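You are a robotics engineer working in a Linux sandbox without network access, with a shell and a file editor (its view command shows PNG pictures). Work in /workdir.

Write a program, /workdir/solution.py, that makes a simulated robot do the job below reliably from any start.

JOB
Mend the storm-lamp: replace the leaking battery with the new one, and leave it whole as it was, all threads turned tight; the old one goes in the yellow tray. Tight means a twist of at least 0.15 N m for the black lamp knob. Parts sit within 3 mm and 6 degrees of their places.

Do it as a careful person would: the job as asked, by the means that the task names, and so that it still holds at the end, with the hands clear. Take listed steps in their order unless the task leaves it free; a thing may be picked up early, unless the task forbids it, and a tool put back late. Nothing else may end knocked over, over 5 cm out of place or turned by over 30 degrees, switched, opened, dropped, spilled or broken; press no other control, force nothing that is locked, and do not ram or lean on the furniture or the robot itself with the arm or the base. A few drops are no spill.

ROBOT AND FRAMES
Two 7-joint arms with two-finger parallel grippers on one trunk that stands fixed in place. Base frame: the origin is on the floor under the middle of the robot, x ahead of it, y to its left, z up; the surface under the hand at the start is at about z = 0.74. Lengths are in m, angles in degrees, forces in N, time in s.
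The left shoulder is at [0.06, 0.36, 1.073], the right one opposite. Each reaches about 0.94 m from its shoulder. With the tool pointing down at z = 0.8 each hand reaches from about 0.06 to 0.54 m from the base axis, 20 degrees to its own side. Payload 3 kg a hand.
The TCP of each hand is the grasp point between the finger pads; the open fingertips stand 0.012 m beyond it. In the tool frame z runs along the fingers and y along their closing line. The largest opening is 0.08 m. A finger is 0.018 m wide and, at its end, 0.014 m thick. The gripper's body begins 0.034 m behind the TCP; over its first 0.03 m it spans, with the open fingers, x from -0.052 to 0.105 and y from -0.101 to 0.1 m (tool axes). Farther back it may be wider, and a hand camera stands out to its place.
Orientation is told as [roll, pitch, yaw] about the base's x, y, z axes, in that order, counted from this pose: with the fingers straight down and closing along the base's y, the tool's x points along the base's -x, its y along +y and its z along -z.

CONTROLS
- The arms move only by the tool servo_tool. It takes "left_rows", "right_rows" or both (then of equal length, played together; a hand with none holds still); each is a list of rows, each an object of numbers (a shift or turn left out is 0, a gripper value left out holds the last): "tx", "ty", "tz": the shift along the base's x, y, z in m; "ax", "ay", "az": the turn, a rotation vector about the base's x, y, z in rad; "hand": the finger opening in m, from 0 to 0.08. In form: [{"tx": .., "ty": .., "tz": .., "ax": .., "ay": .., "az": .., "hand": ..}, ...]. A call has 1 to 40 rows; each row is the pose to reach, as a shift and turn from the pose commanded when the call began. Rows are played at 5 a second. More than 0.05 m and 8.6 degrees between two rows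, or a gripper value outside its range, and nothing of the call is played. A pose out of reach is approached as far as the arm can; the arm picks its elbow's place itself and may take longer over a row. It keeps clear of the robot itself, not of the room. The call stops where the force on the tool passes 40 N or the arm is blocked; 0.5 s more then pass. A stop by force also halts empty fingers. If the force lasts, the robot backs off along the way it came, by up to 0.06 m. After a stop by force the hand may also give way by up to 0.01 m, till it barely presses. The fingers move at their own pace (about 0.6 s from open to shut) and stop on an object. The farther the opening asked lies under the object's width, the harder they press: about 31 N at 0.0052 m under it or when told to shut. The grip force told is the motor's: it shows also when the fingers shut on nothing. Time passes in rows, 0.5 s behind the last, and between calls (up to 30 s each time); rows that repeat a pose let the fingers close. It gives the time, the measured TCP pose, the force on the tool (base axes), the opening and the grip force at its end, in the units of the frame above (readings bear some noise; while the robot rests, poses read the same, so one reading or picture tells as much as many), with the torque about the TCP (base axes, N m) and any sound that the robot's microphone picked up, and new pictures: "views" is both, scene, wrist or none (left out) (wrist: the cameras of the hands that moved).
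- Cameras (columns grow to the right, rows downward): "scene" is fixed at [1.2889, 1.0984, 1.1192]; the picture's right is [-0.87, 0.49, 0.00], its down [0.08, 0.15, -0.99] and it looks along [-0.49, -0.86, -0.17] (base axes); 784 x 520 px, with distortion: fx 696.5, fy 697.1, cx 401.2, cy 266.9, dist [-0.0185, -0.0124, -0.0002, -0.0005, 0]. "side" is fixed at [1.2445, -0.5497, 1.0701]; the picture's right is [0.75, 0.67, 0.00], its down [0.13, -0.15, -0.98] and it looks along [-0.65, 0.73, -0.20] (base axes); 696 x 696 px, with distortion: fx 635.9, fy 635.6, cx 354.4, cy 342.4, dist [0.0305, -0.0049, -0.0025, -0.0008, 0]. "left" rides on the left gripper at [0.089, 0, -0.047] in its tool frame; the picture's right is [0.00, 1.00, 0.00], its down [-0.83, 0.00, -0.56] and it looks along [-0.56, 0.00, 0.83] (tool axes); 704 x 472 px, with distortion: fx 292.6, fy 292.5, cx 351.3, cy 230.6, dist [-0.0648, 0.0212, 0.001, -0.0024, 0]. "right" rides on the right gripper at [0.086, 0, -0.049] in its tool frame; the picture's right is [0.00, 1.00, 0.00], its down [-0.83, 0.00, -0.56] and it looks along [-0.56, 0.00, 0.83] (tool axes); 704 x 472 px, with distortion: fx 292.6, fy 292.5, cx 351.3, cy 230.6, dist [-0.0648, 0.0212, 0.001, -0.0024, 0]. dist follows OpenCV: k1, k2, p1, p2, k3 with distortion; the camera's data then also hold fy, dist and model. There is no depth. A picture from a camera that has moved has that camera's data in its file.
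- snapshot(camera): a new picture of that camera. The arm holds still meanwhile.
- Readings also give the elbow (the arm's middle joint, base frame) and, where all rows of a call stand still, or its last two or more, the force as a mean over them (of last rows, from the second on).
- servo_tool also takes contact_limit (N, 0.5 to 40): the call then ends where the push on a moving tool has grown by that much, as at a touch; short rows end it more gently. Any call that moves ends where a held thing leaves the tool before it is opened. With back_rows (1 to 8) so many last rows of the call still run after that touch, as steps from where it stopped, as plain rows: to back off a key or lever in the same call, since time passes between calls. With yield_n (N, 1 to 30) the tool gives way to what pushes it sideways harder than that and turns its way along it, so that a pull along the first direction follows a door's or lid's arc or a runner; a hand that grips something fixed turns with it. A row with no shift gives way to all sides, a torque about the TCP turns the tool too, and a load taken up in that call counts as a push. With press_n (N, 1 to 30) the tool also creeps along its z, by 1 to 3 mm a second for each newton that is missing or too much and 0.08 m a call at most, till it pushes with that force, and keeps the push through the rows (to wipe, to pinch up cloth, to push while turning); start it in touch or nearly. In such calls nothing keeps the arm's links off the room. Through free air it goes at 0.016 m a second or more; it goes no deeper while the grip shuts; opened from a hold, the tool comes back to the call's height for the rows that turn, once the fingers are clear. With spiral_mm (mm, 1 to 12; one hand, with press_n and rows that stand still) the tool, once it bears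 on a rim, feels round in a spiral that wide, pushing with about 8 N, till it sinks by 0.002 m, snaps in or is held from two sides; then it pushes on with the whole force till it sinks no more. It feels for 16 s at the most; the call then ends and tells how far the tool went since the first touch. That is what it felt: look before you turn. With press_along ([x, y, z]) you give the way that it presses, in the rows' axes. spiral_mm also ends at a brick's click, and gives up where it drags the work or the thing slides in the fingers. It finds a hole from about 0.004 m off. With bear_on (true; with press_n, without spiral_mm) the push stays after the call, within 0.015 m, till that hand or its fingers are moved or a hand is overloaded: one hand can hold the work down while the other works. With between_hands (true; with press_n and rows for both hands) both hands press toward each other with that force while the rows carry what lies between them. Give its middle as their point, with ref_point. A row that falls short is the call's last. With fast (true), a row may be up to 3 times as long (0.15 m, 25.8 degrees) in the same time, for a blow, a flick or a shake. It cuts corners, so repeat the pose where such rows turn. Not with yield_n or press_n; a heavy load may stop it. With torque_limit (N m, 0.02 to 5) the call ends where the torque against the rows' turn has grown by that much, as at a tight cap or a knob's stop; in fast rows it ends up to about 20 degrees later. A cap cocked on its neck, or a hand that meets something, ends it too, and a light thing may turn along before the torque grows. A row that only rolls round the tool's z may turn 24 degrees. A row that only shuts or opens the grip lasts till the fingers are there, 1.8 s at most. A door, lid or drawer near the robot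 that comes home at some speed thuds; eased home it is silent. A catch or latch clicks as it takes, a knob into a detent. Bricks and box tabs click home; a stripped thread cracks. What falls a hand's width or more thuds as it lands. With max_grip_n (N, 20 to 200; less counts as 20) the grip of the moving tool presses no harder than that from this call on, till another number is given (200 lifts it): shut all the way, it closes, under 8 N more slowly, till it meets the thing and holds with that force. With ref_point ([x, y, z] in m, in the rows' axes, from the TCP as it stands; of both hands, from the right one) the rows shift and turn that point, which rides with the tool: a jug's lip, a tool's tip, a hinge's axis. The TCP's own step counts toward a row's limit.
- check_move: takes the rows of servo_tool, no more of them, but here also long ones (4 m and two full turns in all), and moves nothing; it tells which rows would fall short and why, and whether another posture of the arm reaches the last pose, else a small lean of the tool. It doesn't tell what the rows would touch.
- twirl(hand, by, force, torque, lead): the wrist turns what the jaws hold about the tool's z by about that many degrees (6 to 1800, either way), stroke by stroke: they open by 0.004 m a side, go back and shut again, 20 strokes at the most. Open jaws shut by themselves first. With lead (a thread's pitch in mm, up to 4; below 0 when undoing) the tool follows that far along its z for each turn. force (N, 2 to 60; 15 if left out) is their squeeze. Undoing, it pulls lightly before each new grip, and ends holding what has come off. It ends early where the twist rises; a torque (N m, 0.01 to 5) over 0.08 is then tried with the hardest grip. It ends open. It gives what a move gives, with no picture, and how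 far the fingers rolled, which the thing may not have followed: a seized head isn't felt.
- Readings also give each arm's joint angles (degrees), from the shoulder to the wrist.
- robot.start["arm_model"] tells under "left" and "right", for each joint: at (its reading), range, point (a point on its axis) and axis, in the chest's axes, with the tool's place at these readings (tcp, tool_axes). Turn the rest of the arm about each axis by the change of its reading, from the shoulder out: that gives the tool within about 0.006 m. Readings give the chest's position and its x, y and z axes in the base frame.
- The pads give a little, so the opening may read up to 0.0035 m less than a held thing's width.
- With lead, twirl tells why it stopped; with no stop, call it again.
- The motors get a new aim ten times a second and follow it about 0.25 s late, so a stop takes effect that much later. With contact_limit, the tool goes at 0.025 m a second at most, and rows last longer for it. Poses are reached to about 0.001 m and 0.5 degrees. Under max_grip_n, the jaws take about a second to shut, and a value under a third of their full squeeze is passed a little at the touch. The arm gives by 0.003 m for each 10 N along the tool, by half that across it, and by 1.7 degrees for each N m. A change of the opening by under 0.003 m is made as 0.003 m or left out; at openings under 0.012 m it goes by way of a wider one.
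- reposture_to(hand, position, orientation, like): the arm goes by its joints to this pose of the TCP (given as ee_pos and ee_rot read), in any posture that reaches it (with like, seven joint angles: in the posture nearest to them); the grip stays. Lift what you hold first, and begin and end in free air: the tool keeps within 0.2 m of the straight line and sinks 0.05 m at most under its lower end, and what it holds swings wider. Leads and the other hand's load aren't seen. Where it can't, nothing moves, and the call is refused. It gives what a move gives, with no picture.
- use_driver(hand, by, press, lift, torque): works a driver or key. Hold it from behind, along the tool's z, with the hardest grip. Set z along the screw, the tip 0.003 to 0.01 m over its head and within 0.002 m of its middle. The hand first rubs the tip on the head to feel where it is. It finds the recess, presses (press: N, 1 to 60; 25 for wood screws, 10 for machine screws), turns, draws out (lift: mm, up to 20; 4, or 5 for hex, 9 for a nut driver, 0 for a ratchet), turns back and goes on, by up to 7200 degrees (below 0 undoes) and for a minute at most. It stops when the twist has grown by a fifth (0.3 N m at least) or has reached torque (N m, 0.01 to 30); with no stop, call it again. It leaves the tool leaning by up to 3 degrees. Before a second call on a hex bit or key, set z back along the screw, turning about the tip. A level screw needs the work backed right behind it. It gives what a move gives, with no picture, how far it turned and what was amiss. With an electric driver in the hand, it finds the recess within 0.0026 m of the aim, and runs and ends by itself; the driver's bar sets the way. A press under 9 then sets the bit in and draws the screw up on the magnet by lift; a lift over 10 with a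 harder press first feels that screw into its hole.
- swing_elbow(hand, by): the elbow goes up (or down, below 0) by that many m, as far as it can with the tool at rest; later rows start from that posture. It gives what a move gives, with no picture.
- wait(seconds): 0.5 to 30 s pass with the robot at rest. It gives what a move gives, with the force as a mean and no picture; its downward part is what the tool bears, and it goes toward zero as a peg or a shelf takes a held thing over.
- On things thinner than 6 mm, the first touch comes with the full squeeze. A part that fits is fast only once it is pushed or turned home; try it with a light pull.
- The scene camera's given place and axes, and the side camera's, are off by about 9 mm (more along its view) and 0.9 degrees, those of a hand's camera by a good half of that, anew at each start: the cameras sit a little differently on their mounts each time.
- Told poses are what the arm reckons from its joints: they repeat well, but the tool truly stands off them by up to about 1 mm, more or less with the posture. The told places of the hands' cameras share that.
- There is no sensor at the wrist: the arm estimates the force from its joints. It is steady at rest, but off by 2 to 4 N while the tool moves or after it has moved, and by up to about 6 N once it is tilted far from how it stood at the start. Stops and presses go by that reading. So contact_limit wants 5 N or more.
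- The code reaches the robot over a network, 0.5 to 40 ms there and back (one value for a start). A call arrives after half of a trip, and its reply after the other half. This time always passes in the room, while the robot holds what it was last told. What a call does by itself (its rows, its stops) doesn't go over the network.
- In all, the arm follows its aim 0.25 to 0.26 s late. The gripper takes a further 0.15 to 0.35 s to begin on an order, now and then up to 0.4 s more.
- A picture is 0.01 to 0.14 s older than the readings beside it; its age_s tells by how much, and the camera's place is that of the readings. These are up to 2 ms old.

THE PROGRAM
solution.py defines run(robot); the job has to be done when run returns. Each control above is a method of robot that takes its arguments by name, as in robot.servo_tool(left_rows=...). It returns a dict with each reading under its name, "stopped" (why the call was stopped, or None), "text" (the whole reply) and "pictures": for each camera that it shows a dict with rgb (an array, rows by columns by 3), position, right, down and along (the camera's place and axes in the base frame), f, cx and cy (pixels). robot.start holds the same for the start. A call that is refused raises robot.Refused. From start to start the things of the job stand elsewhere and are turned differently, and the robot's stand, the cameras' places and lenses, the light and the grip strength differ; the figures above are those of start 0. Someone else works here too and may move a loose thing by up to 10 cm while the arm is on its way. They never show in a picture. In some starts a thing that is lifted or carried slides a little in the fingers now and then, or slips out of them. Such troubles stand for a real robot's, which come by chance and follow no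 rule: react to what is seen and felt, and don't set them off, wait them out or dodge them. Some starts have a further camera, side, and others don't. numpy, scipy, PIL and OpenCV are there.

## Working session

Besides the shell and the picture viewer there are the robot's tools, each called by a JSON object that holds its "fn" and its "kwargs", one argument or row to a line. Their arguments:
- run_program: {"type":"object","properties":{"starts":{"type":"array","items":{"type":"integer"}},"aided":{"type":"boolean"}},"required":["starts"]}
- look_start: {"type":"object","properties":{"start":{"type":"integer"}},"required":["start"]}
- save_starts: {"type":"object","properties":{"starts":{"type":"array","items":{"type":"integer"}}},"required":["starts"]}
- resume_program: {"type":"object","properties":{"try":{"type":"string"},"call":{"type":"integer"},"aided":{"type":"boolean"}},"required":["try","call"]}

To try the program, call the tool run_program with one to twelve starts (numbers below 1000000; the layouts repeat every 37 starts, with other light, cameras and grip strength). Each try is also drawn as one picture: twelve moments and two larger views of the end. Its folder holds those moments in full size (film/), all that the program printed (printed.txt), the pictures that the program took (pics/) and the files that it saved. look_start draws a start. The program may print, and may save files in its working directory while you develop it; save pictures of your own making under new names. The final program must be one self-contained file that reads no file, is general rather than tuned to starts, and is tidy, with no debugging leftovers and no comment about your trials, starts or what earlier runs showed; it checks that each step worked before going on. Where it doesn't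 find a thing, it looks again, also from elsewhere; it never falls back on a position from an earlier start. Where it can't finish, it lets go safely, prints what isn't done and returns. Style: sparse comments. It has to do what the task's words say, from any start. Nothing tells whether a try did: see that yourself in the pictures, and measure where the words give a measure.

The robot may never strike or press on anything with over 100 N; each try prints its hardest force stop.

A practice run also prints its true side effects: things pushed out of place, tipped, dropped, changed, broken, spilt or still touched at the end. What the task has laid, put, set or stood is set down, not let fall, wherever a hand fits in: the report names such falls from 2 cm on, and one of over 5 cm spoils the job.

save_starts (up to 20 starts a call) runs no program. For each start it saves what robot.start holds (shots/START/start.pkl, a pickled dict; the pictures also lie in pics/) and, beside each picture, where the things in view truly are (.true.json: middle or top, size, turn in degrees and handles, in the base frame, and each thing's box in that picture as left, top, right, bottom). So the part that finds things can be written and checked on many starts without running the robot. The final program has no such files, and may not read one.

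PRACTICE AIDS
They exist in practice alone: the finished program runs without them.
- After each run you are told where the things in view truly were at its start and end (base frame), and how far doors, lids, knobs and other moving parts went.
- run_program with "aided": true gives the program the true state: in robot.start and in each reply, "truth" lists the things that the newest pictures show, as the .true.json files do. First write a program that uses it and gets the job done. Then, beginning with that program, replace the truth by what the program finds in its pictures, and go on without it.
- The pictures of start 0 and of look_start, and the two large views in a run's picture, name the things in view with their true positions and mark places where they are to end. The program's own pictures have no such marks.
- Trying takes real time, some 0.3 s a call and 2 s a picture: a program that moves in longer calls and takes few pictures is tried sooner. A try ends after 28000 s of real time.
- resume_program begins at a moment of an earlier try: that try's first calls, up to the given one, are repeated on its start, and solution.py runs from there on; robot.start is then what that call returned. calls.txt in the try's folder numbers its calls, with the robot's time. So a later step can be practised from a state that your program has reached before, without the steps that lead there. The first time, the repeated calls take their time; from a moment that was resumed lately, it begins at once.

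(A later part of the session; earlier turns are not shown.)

```bash
cd /workdir; ls; cat dev/h_log.py; ls runs | tail -12; wc -l src/*.py
```

```text
__pycache__
build.sh
dev
pics
runs
shots
solution.py
src
start0


# ======== dev harness
import pickle, sys, time, traceback
np.set_printoptions(precision=1, suppress=True, linewidth=200)
NAMES={'storm lamp base':'base','red lamp housing':'housing','frosted lamp globe':'globe','red lamp hood':'hood','black lamp knob':'knob','leaking battery':'old battery','new battery':'new battery','yellow tray':'tray','storm lamp leaflet':'leaflet','battery board':'board'}
LOG=dict(shots=[],truth={},t=0,n=0)
OUT=open('log.txt','w'); _print=print
def say(*a): _print(f"[{LOG['n']} {LOG['t']:.0f}s]",*a,file=OUT,flush=True)
def tell(*a): say(*a); _print(f"[{LOG['n']} {LOG['t']:.0f}s]",*a)
def print(*a): say('==',*a); LOG['title']=a
def callers(k=3):
    f=sys._getframe(2); out=[]
    while f and len(out)<k:
        if not f.f_code.co_name.startswith(('<','w_','call')): out.append(f.f_code.co_name)
        f=f.f_back
    return '<'.join(out)
class Spy:
    def __init__(s,r): s.r=r; s.Refused=r.Refused; s.start=r.start
    def __getattr__(s,name):
        def call(**k):
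            LOG['n']+=1
            try: r=getattr(s.r,name)(**k)
            except s.r.Refused as e: say('REFUSED',name,callers(4),e); raise
            LOG['t']=r.get('t',LOG['t'])
            if name=='snapshot': LOG['truth']={NAMES[t['name']]:t for t in r.get('truth') or [] if t['name'] in NAMES}; LOG['pic']=r['pictures'][k['camera']]
            else:
                ex=[x for x in r['text'].split('\n') if x.strip() and not x.startswith(('t:','left_','right_','chest')) and 'joints allow' not in x]
                side=k.get('hand') or ('left' if 'left_rows' in k else 'right')
                ex=[x[:90] for x in ex if not x.startswith('stopped in row')]
                if r['stopped'] or ex or ('press_n' in k and r['stopped']): say(callers(4).replace('servo<',''),(r['stopped'] or '').replace('stopped in ','').replace('the force on the tool changed by as much as was asked','CONTACT').replace('the torque grew by the amount asked','TORQUE').split(';')[0][:80],ex,r[side+'_ee_pos'],r[side+'_ee_rot'],'F',r[side+'_force'],'Tz',r[side+'_wrist_torque'][2],'o',r[side+'_opening'])
            return r
        return call
def off(b):
    t=LOG['truth'].get(b.name)
    if b.name=='base' and t and 'pocket' in SEATS_NOW(): return f"base {(apply(b.pose,t['size'][2]/2*UP)-t['centre'])*1000} pocket yaw {wrap(heading(b.pose@SEATS_NOW()['pocket'])-t['yaw']):.0f}"
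    if not t: return f'{b.name} ?'
    return f"{b.name} {(apply(b.pose,t['size'][2]/2*UP)-t['centre'])*1000} yaw {wrap(heading(b.pose)-t['yaw']):.0f} tilt {tilt(b.pose):.1f}/{t['tilt']}"
SEATS_NOW=lambda:LOG['job'].scene.seats
def wrap_method(cls,name):
    def deco(f):
        old=getattr(cls,name); setattr(cls,name,lambda *a,**k:f(old,*a,**k))
    return deco
@wrap_method(Job,'take_stock')
def w_stock(old,j): LOG['job']=j; old(j)
@wrap_method(Arm,'look')
def w_look(old,a):
    v=old(a); p=dict(LOG['pic']); p['rgb']=cv2.imencode('.png',np.asarray(p['rgb']))[1]
    LOG['shots'].append(dict(pic=p,n=LOG['n'],tag=callers(3),side=a.side,T=a.pose,opening=a.opening,mount=a.mount,held=a.held and a.held.name,bodies={n:b.pose for n,b in a.world.bodies.items()},stack=list(a.world.stack),truth=LOG['truth']))
    return v
FITS=[]; _fit=fit
def fit(*a,**k):
    q=_fit(*a,**k); FITS.append((round(float(q[0])),round(float(q[1]),2))); return q
@wrap_method(Scene,'locate')
def w_locate(old,s,b,views,*a):
    FITS.clear(); T=b.pose; t0=time.process_time(); r=old(s,b,views,*a)
    if 'knob_lift' not in callers(1) or not r: say('#%d'%(len(LOG['shots'])-1),callers(2),'' if r else 'NOT FOUND',f'moved {apart(T,b.pose)*1000:.1f}',off(b),max(FITS,default=0)); return r
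@wrap_method(Scene,'check_hold')
def w_hold(old,s,a,v):
    FITS.clear(); H=a.in_hand; old(s,a,v); D=inverse(H)@a.in_hand
    say('#%d'%(len(LOG['shots'])-1),'hold',D[:3,3]*1000,np.degrees(rotvec(D[:3,:3])),off(a.held),FITS)
@wrap_method(Scene,'lamp_rise')
def w_rise(old,s,v,l):
    FITS.clear(); r=old(s,v,l); say('lamp_rise',r,round(l*1000,1),FITS); return r
@wrap_method(Scene,'knob_lift')
def w_lift(old,s,v):
    r=old(s,v); k,b=LOG['truth'].get('knob'),LOG['truth'].get('base'); say('lift %.2f'%(r*1000),k and (k['centre'][2],k['yaw']),b and (b['yaw'],b['tilt'])); return r
@wrap_method(Job,'twist_home')
def w_twist(old,j,a,sw,idle):
    log=[]; r0=a.roll
    def roll(*x,**k): r=r0(*x,**k); log.append('%.2f'%(a.torque[2]-idle)); return r
    a.roll=roll; r=old(j,a,sw,idle); del a.roll; say('twist',r,'idle %.2f'%idle,' '.join(log),'z',a.pose[2,3])
    if r: tell('tight',log[-5:])
    return r
@wrap_method(Scene,'find_pocket')
def w_pocket(old,s,v):
    FITS.clear(); r=old(s,v); say('pocket',r,FITS,r and off(s.bodies['old battery'])); return r
@wrap_method(Arm,'grasp')
def w_grasp(old,a,w,*r):
    ok=old(a,w,*r)
    if not ok or 'wind_back' not in callers(1): say('grasp',ok,a.opening,w)
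    return ok
@wrap_method(Job,'lower')
def w_lower(old,j,a,p):
    old(j,a,p); say('lowered',a.held.name,(a.held.pose[:3,3]-p.pose[:3,3])*1000,'F',a.force,'at',p.pose[:2,3].round(3).tolist())
_run=run
def run(robot):
    t0=time.process_time()
    try: _run(Spy(robot))
    except Exception as e: traceback.print_exc(file=OUT); tell('FAIL',LOG.get('title'),repr(e)); ERR=e
    else: ERR=None
    if isinstance(ERR,Dropped): a=ERR.arm; a.robot.wait(seconds=2); a.look(); tell('hand',a.pose[:3,3].round(3).tolist(),LOG['truth'].get(ERR.body.name))
    tell('end cpu',round(time.process_time()-t0)); pickle.dump(dict(shots=LOG['shots']),open('log.pkl','wb'))
023_start7
024_start0
025_start0
026_start0
027_start0
027_start7
028_start38
028_start39
028_start40
028_start41
028_start42
028_start47
  125 src/10_geometry.py
  165 src/20_model.py
  335 src/30_arm.py
  247 src/40_vision.py
  183 src/50_scene.py
  412 src/60_job.py
 1467 total
```

```bash
cd /workdir; cat src/10_geometry.py src/20_model.py
```

```text
"""Mend the storm-lamp: strip it, swap the battery, rebuild it and tighten the knob."""
import itertools
from collections import namedtuple

import cv2
import numpy as np
from scipy import ndimage
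from scipy.spatial import ConvexHull
from scipy.spatial.transform import Rotation

TABLE = 0.74
UP = np.array([0.0, 0.0, 1.0])
DOWN = np.diag([-1.0, 1.0, -1.0])


class Trouble(Exception):
    """A step could not be done."""


class Dropped(Trouble):
    def __init__(self, arm, body):
        super().__init__(f"the {body.name} slipped out of the fingers")
        self.arm, self.body = arm, body


# ---------------------------------------------------------------- geometry

def rot(axis, degrees):
    angle = np.radians(np.asarray(degrees, float))
    i, j = {"x": (1, 2), "y": (2, 0), "z": (0, 1)}[axis]
    R = np.zeros(angle.shape + (3, 3))
    R[..., 3 - i - j, 3 - i - j] = 1
    R[..., i, i] = R[..., j, j] = np.cos(angle)
    R[..., j, i] = np.sin(angle)
    R[..., i, j] = -np.sin(angle)
    return R


def rotvec(R):
    return Rotation.from_matrix(R).as_rotvec()


def rotmat(vector):
    return Rotation.from_rotvec(vector).as_matrix()


def pose(position=(0, 0, 0), R=None):
    T = np.eye(4)
    T[:3, 3] = position
    if R is not None:
        T[:3, :3] = R
    return T


def inverse(T):
    return np.linalg.inv(T)


def apply(T, points):
    return points @ T[:3, :3].T + T[:3, 3]


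def shifted(T, by):
    return pose(T[:3, 3] + by, T[:3, :3])


def raised(T, by):
    return shifted(T, by * UP)


def turned(T, degrees):
    return pose(T[:3, 3], rot("z", degrees) @ T[:3, :3])


def upright(x, y, yaw=0.0, z=TABLE):
    return pose((x, y, z), rot("z", yaw))


def tool(yaw, lean=0.0):
    """Tool orientation; with a positive lean the camera is on the hand's upper side."""
    return rot("z", yaw) @ rot("y", lean) @ DOWN


def heading(T):
    return np.degrees(np.arctan2(-T[0, 1], T[1, 1]))


def tilt(T):
    return np.degrees(np.arccos(np.clip(T[2, 2], -1, 1)))


def wrap(degrees):
    return (degrees + 180) % 360 - 180


def norm(v):
    return np.sqrt(np.sum(np.square(v), -1))


def unit(v):
    return v / np.maximum(norm(v), 1e-12)[..., None]


def apart(A, B):
    return norm(A[:3, 3] - B[:3, 3])


def between(A, B, step, degrees, turn=None):
    """Poses from A (left out) to B; turn chooses the way round about the vertical."""
    if turn is None:
        turn = wrap(heading(B) - heading(A))
    swing = rotvec(rot("z", -turn) @ B[:3, :3] @ A[:3, :3].T)
    count = int(np.ceil(max(apart(A, B) / step, (abs(turn) + np.degrees(norm(swing))) / degrees, 1e-9)))
    return [pose(A[:3, 3] + t * (B[:3, 3] - A[:3, 3]), rot("z", t * turn) @ rotmat(t * swing) @ A[:3, :3])
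            for t in np.arange(1, count + 1) / count]


def circle(count):
    angle = np.arange(count) * 2 * np.pi / count
    return np.stack([np.cos(angle), np.sin(angle), 0 * angle], -1)


def extrude(across, along):
    return np.hypot(np.maximum(across, 0), np.maximum(along, 0)) + np.minimum(np.maximum(across, along), 0)


# ---------------------------------------------------------------- the things on the table
# Each shape has its origin in the middle of its foot.

def block(half_x, half_y, low, high, x=0.0, y=0.0):
    return np.array([(x + i * half_x, y + j * half_y, z) for z in (low, high)
                     for i, j in ((1, 1), (-1, 1), (-1, -1), (1, -1))])


def loop(corners):
    return list(zip(corners, np.roll(corners, -1, 0)))


class Shape:
    """Convex pieces, which hide and obstruct, and the rims, walls and straight edges that a camera sees."""

    def __init__(self, colour, profile=(), rims=(), pieces=(), edges=(), marks=(), core=0.0, spots=()):
        self.colour, self.core = colour, core
        self.rims, self.edges, self.marks, self.spots = rims, edges, marks, spots
        self.drums = [(max(r0, r1), z0, z1) for (r0, z0), (r1, z1) in zip(profile, profile[1:]) if z1 > z0]
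        self.walls = [(a, b) for a, b in zip(profile, profile[1:]) if abs(b[0] - a[0]) < 0.3 * (b[1] - a[1])]
        self.boxes = [(p.min(0), p.max(0)) for p in pieces]
        cones = [np.vstack([circle(24) * r0 + z0 * UP, circle(24) * r1 + z1 * UP])
                 for (r0, z0), (r1, z1) in zip(profile, profile[1:]) if z1 > z0]
        self.planes = [np.unique(ConvexHull(p).equations.round(6), axis=0) for p in cones + list(pieces)]
        skin = [circle(int(5 + 240 * r * k)) * r * k + z * UP for r, low, high in self.drums for k in (1, 0.5)
                for z in np.linspace(low, high, 2 + int((high - low) / 0.04))[:1 if k < 1 else None]]
        skin += [np.array(list(itertools.product(*np.linspace(low, high, 3).T))) for low, high in self.boxes]
        self.skin = np.vstack(skin)
        self.radius, self.height = norm(self.skin[:, :2]).max(), self.skin[:, 2].max()

    def distance(self, p):
        found = [extrude(np.hypot(p[..., 0], p[..., 1]) - r, abs(p[..., 2] - (low + high) / 2) - (high - low) / 2)
                 for r, low, high in self.drums]
        for low, high in self.boxes:
            out = np.abs(p - (low + high) / 2) - (high - low) / 2
            found.append(extrude(extrude(out[..., 0], out[..., 1]), out[..., 2]))
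        return np.min(found, 0)

    def outline(self, eye, spacing):
        """Points on the edges as seen from the eye, each with its direction and a point inside the edge."""
        found = []
        for r, z in self.rims:
            ring = circle(int(np.clip(2 * np.pi * r / spacing, 10, 90)))
            found.append((ring * r + z * UP, np.cross(UP, ring), 0 * ring + z * UP))
        lines = [(a, b, inner) for inner, edges in self.edges for a, b in edges]
        for (r0, z0), (r1, z1) in self.walls:
            graze = (r0 + (r1 - r0) * (eye[2] - z0) / (z1 - z0)) / (norm(eye[:2]) + 1e-9)
            for side in (1, -1) if abs(graze) < 0.8 else ():
                out = rot("z", np.degrees(np.arctan2(eye[1], eye[0]) + side * np.arccos(graze)))[:, 0]
                lines.append((r0 * out + z0 * UP, r1 * out + z1 * UP, (z0 + z1) / 2 * UP))
        for a, b, inner in lines:
            seen = norm(np.cross(b - a, unit(eye - (a + b) / 2)))
            if seen > 0.25 * norm(b - a):
                count = int(np.clip(seen / spacing, 1, 30))
                points = a + (0.08 + 0.84 * (np.arange(count)[:, None] + 0.5) / count) * (b - a)
                found.append((points, 0 * points + unit(b - a), 0 * points + inner))
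        return [np.vstack(column) for column in zip(*found)]


class Leaflet(Shape):
    HALF_WIDTH = 0.21
    SECTION = np.array([(-0.0965, 0), (0.0965, 0), (0.056, 0.265)])
    RED_PRINT = [(-0.154, 0.04), (0.054, 0.04), (0.13, 0.04), (0.184, 0.04), (-0.051, 0.018), (-0.154, 0.097),
                 (0.054, 0.097), (0.157, 0.097), (0.054, 0.19), (0.157, 0.175)]

    def __init__(self):
        corners = np.array([(x, y, z) for x in (self.HALF_WIDTH, -self.HALF_WIDTH) for y, z in self.SECTION])
        face = corners[[0, 2, 5, 3]]
        foot, slope = self.SECTION[0], unit(self.SECTION[2] - self.SECTION[0])
        disc = np.array([(0.157 + x, *(foot + (0.065 + y) * slope)) for x, y, _ in 0.047 * circle(16)])
        super().__init__(None, pieces=[corners], edges=[(face.mean(0), loop(face)), (disc.mean(0), loop(disc))],
                         marks=(0, 0.265), spots=[(x, *(foot + up * slope)) for x, up in self.RED_PRINT])

    def distance(self, p):
        edges, inside = [], True
        for a, b in loop(self.SECTION):
            e, d = b - a, p[..., 1:] - a
            edges.append(norm(d - np.clip(d @ e / (e @ e), 0, 1)[..., None] * e))
            inside = inside & (e[0] * d[..., 1] > e[1] * d[..., 0])
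        return extrude(np.where(inside, -1, 1) * np.min(edges, 0), abs(p[..., 0]) - self.HALF_WIDTH)


def box_shape(colour, half_x, half_y, height):
    c = block(half_x, half_y, 0, height)
    return Shape(colour, pieces=[c], edges=[(c.mean(0), loop(c[:4]) + loop(c[4:]) + list(zip(c[:4], c[4:])))],
                 marks=(height,))


def tray_shape(half_x, half_y, height):
    walls = [block(0.002, half_y, 0, height, x=side * (half_x - 0.002)) for side in (1, -1)]
    walls += [block(half_x, 0.002, 0, height, y=side * (half_y - 0.002)) for side in (1, -1)]
    return Shape("yellow", pieces=walls + [block(half_x, half_y, 0, TRAY_FLOOR)],
                 edges=[(height * UP, loop(block(half_x, half_y, 0, height)[4:]))], marks=(height,))


ROD_TOP = 0.182
TRAY_FLOOR = 0.004
SHAPES = {
    "base": Shape("dark", [(0.0587, 0), (0.0587, 0.018), (0.054, 0.026), (0.003, 0.026), (0.003, ROD_TOP)],
                  rims=[(0.0587, 0.001), (0.0587, 0.018), (0.0472, 0.033), (0.003, ROD_TOP)], marks=(0.018,), core=0.005),
    "pocket": box_shape("dark", 0.015, 0.022, 0.008),
    "housing": Shape("red", [(0.055, 0), (0.0547, 0.0372), (0.051, 0.0415), (0.012, 0.0415), (0.012, 0.1)],
                     rims=[(0.055, 0), (0.0547, 0.0372), (0.0254, 0.0415), (0.012, 0.1), (0.0036, 0.1)],
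                     marks=(0.0372,), core=0.027),
    "globe": Shape(None, [(0.029, 0), (0.029, 0.075)],
                   rims=[(0.029, 0), (0.0275, 0), (0.029, 0.075), (0.0275, 0.075)], marks=(0, 0.075)),
    "hood": Shape("red", [(0.025, 0), (0.025, 0.007), (0.047, 0.007), (0.047, 0.0093), (0.0149, 0.02), (0.0149, 0.0346)],
                  rims=[(0.047, 0.0093), (0.0149, 0.0346), (0.0034, 0.0346)], marks=(0.0093,), core=0.005),
    "knob": Shape("dark", [(0.009, 0), (0.009, 0.0125), (0.0138, 0.0125), (0.0138, 0.0224), (0.004, 0.025)],
                  rims=[(0.009, 0), (0.0138, 0.0125), (0.0138, 0.0224)], marks=(0.0125, 0.0224)),
    "old battery": box_shape(None, 0.013, 0.02, 0.034),
    "new battery": box_shape("blue", 0.013, 0.02, 0.034),
    "board": box_shape("wood", 0.06, 0.04, 0.008),
    "tray": tray_shape(0.06, 0.045, 0.022),
    "leaflet": Leaflet(),
}
# Where each part sits in the whole lamp, from the foot of the base.
SEATS = {"housing": pose(0.026 * UP), "globe": pose(0.068 * UP), "hood": pose(0.136 * UP), "knob": pose(0.171 * UP)}
POCKET = pose((0.024, 0, 0.026))


class Body:
    def __init__(self, name, T):
        self.name, self.pose, self.shape = name, T, SHAPES[name]

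    @property
    def xy(self):
        return self.pose[:2, 3].copy()

    def local(self, points):
        return (points - self.pose[:3, 3]) @ self.pose[:3, :3]

    def distance(self, points):
        return self.shape.distance(self.local(points))


def blocked(planes, points, eye, margin):
    """Which points a convex piece, grown by the margin, hides from the eye."""
    at = points @ planes[:, :3].T + planes[:, 3] - margin
    rate = (eye - points) @ planes[:, :3].T
    t = -at / np.where(abs(rate) < 1e-12, 1e-12, rate)
    return np.where(rate < 0, t, 0).max(-1, initial=0) < np.where(rate >= 0, t, 1).min(-1, initial=1)


class World:
    """The known things, and maps of the table: how much bare room each cell has, and how far other heaps are."""
    LOW, HIGH, CELL = np.array([0.2, -0.8]), np.array([1.1, 0.8]), 0.01

    def __init__(self):
        self.bodies = {}
        self.floor = TABLE + 0.29
        self.room = self.heaps = None

    def others(self, *names):
        return [body for body in self.bodies.values() if body.name not in names]

    def distance(self, points, skip=()):
        """Distance from the points to the nearest obstacle that is not named in skip."""
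        found = [body.distance(points) for body in self.others(*skip)]
        found.append(np.full(points.shape[:-1], 1.0) if "table" in skip else points[..., 2] - self.floor)
        if self.heaps is not None:
            cells = np.moveaxis(points - np.r_[self.LOW, TABLE], -1, 0) / self.CELL
            found.append(ndimage.map_coordinates(self.heaps, cells, order=1, cval=1.0))
        return np.min(found, 0)
```

```bash
cd /workdir; cat src/30_arm.py
```

```text
# ---------------------------------------------------------------- arms

UPPER_ARM = np.array([0.0825, 0, 0.316])
FOREARM = np.array([-0.0825, 0, 0.384])
WRIST = np.array([-0.088, 0, 0.207])
LIMITS = np.array([[-164, 164], [-99, 99], [-164, 164], [28, 170], [-164, 164], [-33, 155], [-209, 119]], float)

FINGER_ROOM = 0.022

# Collision spheres (x, y, z, radius): on the upper arm, at the elbow, on the forearm, at the wrist, on the hand.
LINK_SPHERES = [np.array(s, float) for s in (
    [(0, 0, 0.2, 0.065), (0.03, 0, 0.26, 0.07)],
    [(0, -0.055, 0, 0.062), (0, 0.055, 0, 0.062), (-0.045, 0, 0.04, 0.07)],
    [(0, 0, -0.3, 0.065), (0, 0, -0.25, 0.063), (0, 0, -0.2, 0.055), (0, 0.04, -0.17, 0.04),
     (0, 0.065, -0.125, 0.035), (0, 0.08, -0.08, 0.035), (0, 0.075, -0.04, 0.045), (0, 0.07, 0, 0.058),
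     (0, 0, 0, 0.058)],
    [(-0.045, 0, 0, 0.055), (-0.088, 0, -0.02, 0.055), (-0.088, 0, 0.04, 0.05), (-0.088, 0, 0.08, 0.058)])]
HAND_SPHERES = np.array(
    [(0, y, z, 0.028) for y in (-0.076, -0.04, 0, 0.04, 0.076) for z in (-0.06, -0.082)]
    + [(0.096, 0, -0.065, 0.019), (0.06, 0, -0.08, 0.012), (-0.038, 0, -0.063, 0.022), (-0.038, 0, -0.085, 0.022)])


class Kinematics:
    def __init__(self, side, chest):
        left = side == "left"
        self.shoulder = np.asarray(chest) + [0.06, 0.36 if left else -0.36, 0]
        self.signs = np.array([-1, 1, -1, 1, -1, 1, -1.0]) if left else np.ones(7)

    def chain(self, q):
        """The links' orientations, and the places of elbow, wrist and TCP."""
        q = q * self.signs
        F = list(itertools.accumulate((rot(axis, q[..., i]) for i, axis in enumerate("zyzyzyz")), np.matmul))
        elbow = self.shoulder + F[2] @ UPPER_ARM
        wrist = elbow + F[3] @ FOREARM
        return F, elbow, wrist, wrist + F[5] @ WRIST

    def solve(self, T, step=5.0):
        """All postures that reach T, sampled along the last joint."""
        q7 = np.arange(LIMITS[6, 0] + 6, LIMITS[6, 1] - 5, step) * self.signs[6]
        R6 = T[:3, :3] @ rot("z", -q7)
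        v = T[:3, 3] - R6 @ WRIST - self.shoulder
        bend = (np.sum(v * v, -1) - UPPER_ARM @ UPPER_ARM - FOREARM @ FOREARM) / (2 * norm(UPPER_ARM) * norm(FOREARM))
        q4 = np.degrees(np.arccos(np.clip(bend, -1, 1)) + np.arctan2(UPPER_ARM[0], UPPER_ARM[2])
                        - np.arctan2(FOREARM[0], FOREARM[2]))
        v4 = FOREARM + rot("y", -q4) @ UPPER_ARM
        v6 = np.einsum("nji,nj->ni", R6, v)
        ratio = v4[:, 2] / np.hypot(v6[:, 0], v6[:, 2])
        found = []
        for branch in (1, -1):
            q6 = np.degrees(branch * np.arccos(np.clip(ratio, -1, 1)) - np.arctan2(v6[:, 0], v6[:, 2]))
            q6 = (q6 + 90) % 360 - 90
            v5 = np.einsum("nij,nj->ni", rot("y", q6), v6)
            q5 = wrap(np.degrees(np.arctan2(v4[:, 1], v4[:, 0]) - np.arctan2(v5[:, 1], v5[:, 0])))
            M = R6 @ rot("y", -q6) @ rot("z", -q5) @ rot("y", -q4)
            flip = np.where(M[:, 0, 2] >= 0, 1.0, -1.0)
            q1 = np.degrees(np.arctan2(flip * M[:, 1, 2], flip * M[:, 0, 2]))
            q2 = flip * np.degrees(np.arccos(np.clip(M[:, 2, 2], -1, 1)))
            q3 = np.degrees(np.arctan2(flip * M[:, 2, 1], -flip * M[:, 2, 0]))
            q = np.stack([q1, q2, q3, q4, q5, q6, q7], -1) * self.signs
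            found.append(q[(bend < 1) & (abs(ratio) < 1) & (self.slack(q) > 5)])
        return np.concatenate(found)

    def follow(self, q, T):
        """Where the servo, which moves the joints as little as it can, takes postures q; and which get there."""
        for _ in range(3):
            F, elbow, wrist, tcp = self.chain(q)
            axes = np.stack([F[i][..., 1 if i % 2 else 2] for i in range(7)], 1) * self.signs[:, None]
            pivots = np.stack([self.shoulder + 0 * tcp] * 3 + [elbow, wrist, wrist, tcp], 1)
            J = np.concatenate([np.cross(axes, tcp[:, None] - pivots), axes], -1)
            miss = np.hstack([T[:3, 3] - tcp, rotvec(T[:3, :3] @ F[6].swapaxes(1, 2))])
            q = q + np.degrees(J @ np.linalg.solve(J.swapaxes(1, 2) @ J + 1e-6 * np.eye(6), miss[..., None]))[..., 0]
        return q, norm(miss) < 0.002

    @staticmethod
    def slack(q):
        return np.minimum(q - LIMITS[:, 0], LIMITS[:, 1] - q).min(-1)

    def spheres(self, q):
        F, elbow, wrist, _ = self.chain(q)
        links = zip((self.shoulder, elbow, wrist, wrist), F[2:6], LINK_SPHERES)
        centres = [np.expand_dims(origin, -2) + s[:, :3] @ R.swapaxes(-1, -2) for origin, R, s in links]
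        return np.concatenate(centres, -2), np.concatenate(LINK_SPHERES)[:, 3]


class Arm:
    LEAST_GAP = 0.004

    def __init__(self, robot, side, world):
        self.robot, self.side, self.world = robot, side, world
        self.kin = Kinematics(side, robot.start["chest position"])
        self.outward = 1 if side == "left" else -1
        self.home = pose((0.42, 0.44 * self.outward, 1.2), tool(0))
        self.mount, self.doubt = np.eye(4), 0.006
        self.held = None
        self.read(robot.start)

    def read(self, reply):
        R = Rotation.from_euler("xyz", reply[self.side + "_ee_rot"], degrees=True).as_matrix() @ DOWN
        self.pose = pose(reply[self.side + "_ee_pos"], R)
        self.q = np.array(reply[self.side + "_joint angles"], float)
        self.opening = reply[self.side + "_opening"]
        self.force = np.array(reply[self.side + "_force"])
        self.torque = np.array(reply[self.side + "_wrist_torque"])
        if self.held:
            self.held.pose = self.pose @ self.in_hand
            if self.opening < 0.55 * self.held_width:
                body, self.held = self.held, None
                raise Dropped(self, body)
        return reply["stopped"]

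    # ---- clearance

    def hand_spheres(self, opening=None, load=True):
        half = (self.opening if opening is None else opening) / 2
        fingers = [(0, side * (half + y), z, r) for side in (1, -1)
                   for y, z, r in ((0.007, 0.002, 0.011), (0.012, -0.018, 0.016))]
        spheres = np.vstack([HAND_SPHERES, fingers])
        if self.held and load:
            skin = apply(self.in_hand, self.held.shape.skin)
            spheres = np.vstack([spheres, np.column_stack([skin, np.full(len(skin), 0.003)])])
        return spheres

    def distance(self, points, skip=()):
        return self.world.distance(points, (*skip, self.held.name) if self.held else skip)

    def hand_gap(self, T, skip=(), opening=None):
        """The hand's clearance at T; at work, with things to skip, it need only stay off the table."""
        spheres = self.hand_spheres(opening, load=not skip)
        centres = apply(T, spheres[:, :3])
        if np.min(centres[:, 2] - spheres[:, 3]) < TABLE + 0.002:
            return 0.0
        return np.min(self.distance(centres, skip) - spheres[:, 3])

    def link_gap(self, q):
        centres, radii = self.kin.spheres(q)
        return np.min(self.distance(centres) - radii, -1) - 0.005

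    def risk(self, q, hand_gap, least=LEAST_GAP):
        """How poor postures q are: near things, near a joint's limit or with a low elbow."""
        gap = np.minimum(self.link_gap(q), hand_gap)
        slack = self.kin.slack(q)
        cost = (np.exp(-np.maximum(gap, -0.05) / 0.012) + 0.6 * np.exp(-np.maximum(slack, 0) / 7)
                + 6 * np.maximum(1.3 - self.kin.chain(q)[1][..., 2], 0) ** 2)
        return np.where((gap > least) & (slack > 4), cost, np.inf)

    def rate(self, line, skip=(), opening=None, step=5.0):
        """The postures at line[0], and for each its worst risk as the servo runs along the line."""
        start = q = self.kin.solve(line[0], step)
        if not len(q) or not len(self.kin.solve(line[-1], step)) or self.hand_gap(line[-1], skip, opening) < self.LEAST_GAP:
            return q[:0], np.zeros(0)
        worst = self.risk(q, self.hand_gap(line[0], opening=opening))
        for A, B in zip(line, line[1:]):
            for T in between(A, B, 0.05, 30):
                fine = np.isfinite(worst)
                start, q, worst = start[fine], q[fine], worst[fine]
                if len(q):
                    q, reached = self.kin.follow(q, T)
                    worst = np.maximum(worst, np.where(reached, self.risk(q, self.hand_gap(T, skip, opening)), np.inf))
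        fine = np.isfinite(worst)
        return start[fine], worst[fine]

    def cost(self, line, skip=(), opening=None):
        return self.rate(line, skip, opening, 10.0)[1].min(initial=np.inf)

    # ---- moves through free air

    def corridors(self, goal):
        """Candidate tool paths to the goal, the plainest first."""
        start, shortest = self.pose, wrap(heading(goal) - heading(self.pose))
        top = max(start[2, 3], goal[2, 3])
        across = unit(np.cross(UP, goal[:3, 3] - start[:3, 3] + 1e-6))
        detours = itertools.product((0, 0.03, 0.07, 0.12, 0.18, 0.25, 0.32), (0, 0.05, 0.12), (0, 0.12, -0.12))
        for extra, rise, pull, swerve in sorted((0.3 * (d[0] + 1.5 * d[1] + abs(d[2])), *d) for d in detours):
            if rise and top + rise > 1.25:
                continue
            a, b = (shifted(T, (top + rise - T[2, 3]) * UP + swerve * across
                            + pull * unit((self.kin.shoulder - T[:3, 3]) * [1, 1, 0])) for T in (start, goal))
            for turn in (turn for turn in shortest + np.array([0, 360, -360]) if abs(turn) < 420):
                yield between(start, a, 0.035, 12) + between(a, b, 0.035, 12, turn) + between(b, goal, 0.035, 12), extra

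    def thread(self, path, ends, end_risk, least):
        """The cheapest run of postures along a tool path that ends in one of the given postures."""
        gaps = []
        for T in path[:-1]:
            gaps.append(self.hand_gap(T))
            if gaps[-1] <= least:
                return np.inf, None
        layers, total, worst = [(self.q[None], None)], np.zeros(1), np.zeros(1)
        for i, T in enumerate(path):
            last = i == len(path) - 1
            q = ends if last else self.kin.solve(T)
            if not len(q):
                return np.inf, None
            risk = end_risk if last else self.risk(q, gaps[i], least)
            before = layers[-1][0]
            jump = (np.abs(q[:, None] - before) * [0.15, 1, 0.15, 1, 0.7, 1, 1]).max(-1)
            jump += 200 * norm(self.kin.chain(q)[1][:, None] - self.kin.chain(before)[1])
            cost = total + np.where(jump < 45, (jump / 60) ** 2, np.inf)
            link = cost.argmin(1)
            total, worst = cost.min(1) + risk * (12 if last else 1), np.maximum(worst[link], risk)
            if not np.isfinite(total).any():
                return np.inf, None
            layers.append((q, link))
        index = total.argmin()
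        score, postures = worst[index], []
        for q, link in layers[:0:-1]:
            postures.insert(0, q[index])
            index = link[index]
        return score, postures

    def swing(self, goal):
        """For a straight move of the joints: its clearance, and whether the tool keeps near a straight way too."""
        t = np.linspace(0, 1, 3 + int(np.abs(goal - self.q).max() / 2))[:, None]
        q = self.q + t * (goal - self.q)
        F, _, _, tcp = self.kin.chain(q)
        spheres = self.hand_spheres()
        centres = tcp[:, None] + spheres[:, :3] @ F[6].swapaxes(1, 2)
        sway = norm(F[6][:, 2] - (F[6][0, 2] + t * (F[6][-1, 2] - F[6][0, 2]))).max()
        stray = norm(tcp - (tcp[0] + t * (tcp[-1] - tcp[0]))).max()
        return (min(np.min(self.distance(centres) - spheres[:, 3]), self.link_gap(q).min()),
                stray < 0.04 and (sway < 0.1 or not self.held))

    def unwind(self):
        """Leave a posture from which no corridor leads on, by the joints alone, for a plain one high up."""
        places = (self.home[:3, 3], np.r_[self.pose[:2, 3], 1.1], (0.6, 0.1 * self.outward, 1.15))
        goals = np.vstack([self.kin.solve(pose(p, tool(yaw)), 30) for p in places for yaw in range(0, 360, 60)])
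        goals = goals[self.risk(goals, 1.0) < 0.3]
        goal = max(goals, key=lambda q: min(self.swing(q)[0], 0.03) - 1e-5 * norm(q - self.q))
        if self.swing(goal)[0] > self.LEAST_GAP:
            for q in np.linspace(self.q, goal, 2 + int(np.abs(goal - self.q).max() / 25))[1:]:
                F, _, _, tcp = self.kin.chain(q)
                self.reposture(pose(tcp, F[6]), q)

    def route(self, goal, ends, end_risk):
        """The best run of poses and postures to the goal with their clearances, if there is one."""
        gap_now = min(self.hand_gap(self.pose), self.link_gap(self.q))
        good = max(end_risk.min(), np.exp(-max(gap_now, 0) / 0.012)) + 0.12
        best, route = np.inf, None
        for tried, (path, extra) in enumerate(self.corridors(goal)):
            score, postures = self.thread(path, ends, end_risk, min(self.LEAST_GAP, gap_now - 0.003))
            if score + extra < best:
                gaps = [min(self.hand_gap(T), self.link_gap(q)) for T, q in zip(path, postures)]
                best, route = score + extra, (path, postures, [gap_now] + gaps)
            if best < good + extra + 0.005 * tried:
                break
        return route

    def travel(self, line, skip=(), opening=None):
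        """Go to line[0], in a posture from which the servo can run along the rest of the line."""
        ends, end_risk = self.rate(line, skip, opening)
        if not len(ends):
            raise Trouble(f"the {self.side} arm can't reach {line[-1][:3, 3].round(2)}")
        route = self.route(line[0], ends, end_risk)
        if route is None:
            self.unwind()
            route = self.route(line[0], ends, end_risk)
        if route is None:
            raise Trouble(f"the {self.side} arm finds no clear way to {line[0][:3, 3].round(2)}")
        path, postures, gaps = route
        done = 0
        while done < len(path):
            for reach in range(len(path), done, -1):
                gap, straight = self.swing(postures[reach - 1])
                if straight and gap > min(0.035, min(gaps[done:reach + 1]) - 0.004):
                    break
            self.reposture(path[reach - 1], postures[reach - 1])
            done = reach

    def reposture(self, T, q):
        angles = Rotation.from_matrix(T[:3, :3] @ DOWN).as_euler("xyz", degrees=True)
        try:
            stopped = self.read(self.robot.reposture_to(hand=self.side, position=T[:3, 3].tolist(),
                                                        orientation=angles.tolist(), like=q.tolist()))
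        except self.robot.Refused:
            stopped = self.glide(T)
        if apart(self.pose, T) > 0.012:
            raise Trouble(f"the {self.side} arm was held up on its way ({stopped})")

    def rest(self):
        if apart(self.pose, self.home) > 0.02:
            self.travel([self.home])

    def eased(self, T):
        """T, or T leaning away from the shoulder if the arm is much more at ease so."""
        axis = unit(np.cross(T[:3, 3] - self.kin.shoulder, UP))
        options = {lean: pose(T[:3, 3], rotmat(np.radians(lean) * axis) @ T[:3, :3]) for lean in (0, 8, 16, 30)}
        return options[min(options, key=lambda lean: lean / 50 + self.cost([options[lean]]))]

    # ---- straight moves

    def servo(self, rows, **options):
        return self.read(self.robot.servo_tool(**{self.side + "_rows": rows}, **options))

    def glide(self, target, step=0.025, **options):
        rows = [np.r_[T[:3, 3] - self.pose[:3, 3], rotvec(T[:3, :3] @ self.pose[:3, :3].T)]
                for T in between(self.pose, target, max(step, apart(self.pose, target) / 39), 8)]
        return self.servo([dict(zip(("tx", "ty", "tz", "ax", "ay", "az"), row.tolist())) for row in rows], **options)

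    def feel_way(self, target, step=0.005, limit=8):
        """Go straight to the target unless something is in the way; tell whether it got there."""
        for _ in range(3):
            start, way, before = self.pose, unit(target[:3, 3] - self.pose[:3, 3]), self.force
            stopped = self.glide(target, step, contact_limit=limit)
            if not stopped or (before - self.force) @ way > limit / 2 or apart(start, self.pose) < 0.001:
                break
        return apart(self.pose, target) < 0.002

    def roll(self, degrees, step=20, **options):
        """Turn about the vertical; tell why it stopped, if it did."""
        calls = int(np.ceil(abs(degrees) / min(170, 38 * step)))
        for _ in range(calls):
            angles = np.linspace(0, degrees / calls, 1 + int(np.ceil(abs(degrees) / calls / step)))[1:].tolist()
            stopped = self.servo([{"az": a * np.pi / 180} for a in angles], **options)
            if stopped:
                return stopped
        return None

    def set_fingers(self, opening, **options):
        self.servo([{"hand": float(np.clip(opening, 0, 0.08))}] * 2, **options)

    def grasp(self, width, force=200):
        """Shut the fingers; tell whether they hold something of that width."""
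        self.set_fingers(0, max_grip_n=force)
        return abs(self.opening - width) < 0.004

    def hold(self, body, grip):
        self.held, self.in_hand, self.held_width = body, inverse(grip), self.opening

    def release(self):
        self.held = None
        self.set_fingers(self.opening + FINGER_ROOM)

    def look(self):
        return View(self.robot.snapshot(camera=self.side)["pictures"][self.side], self)
```

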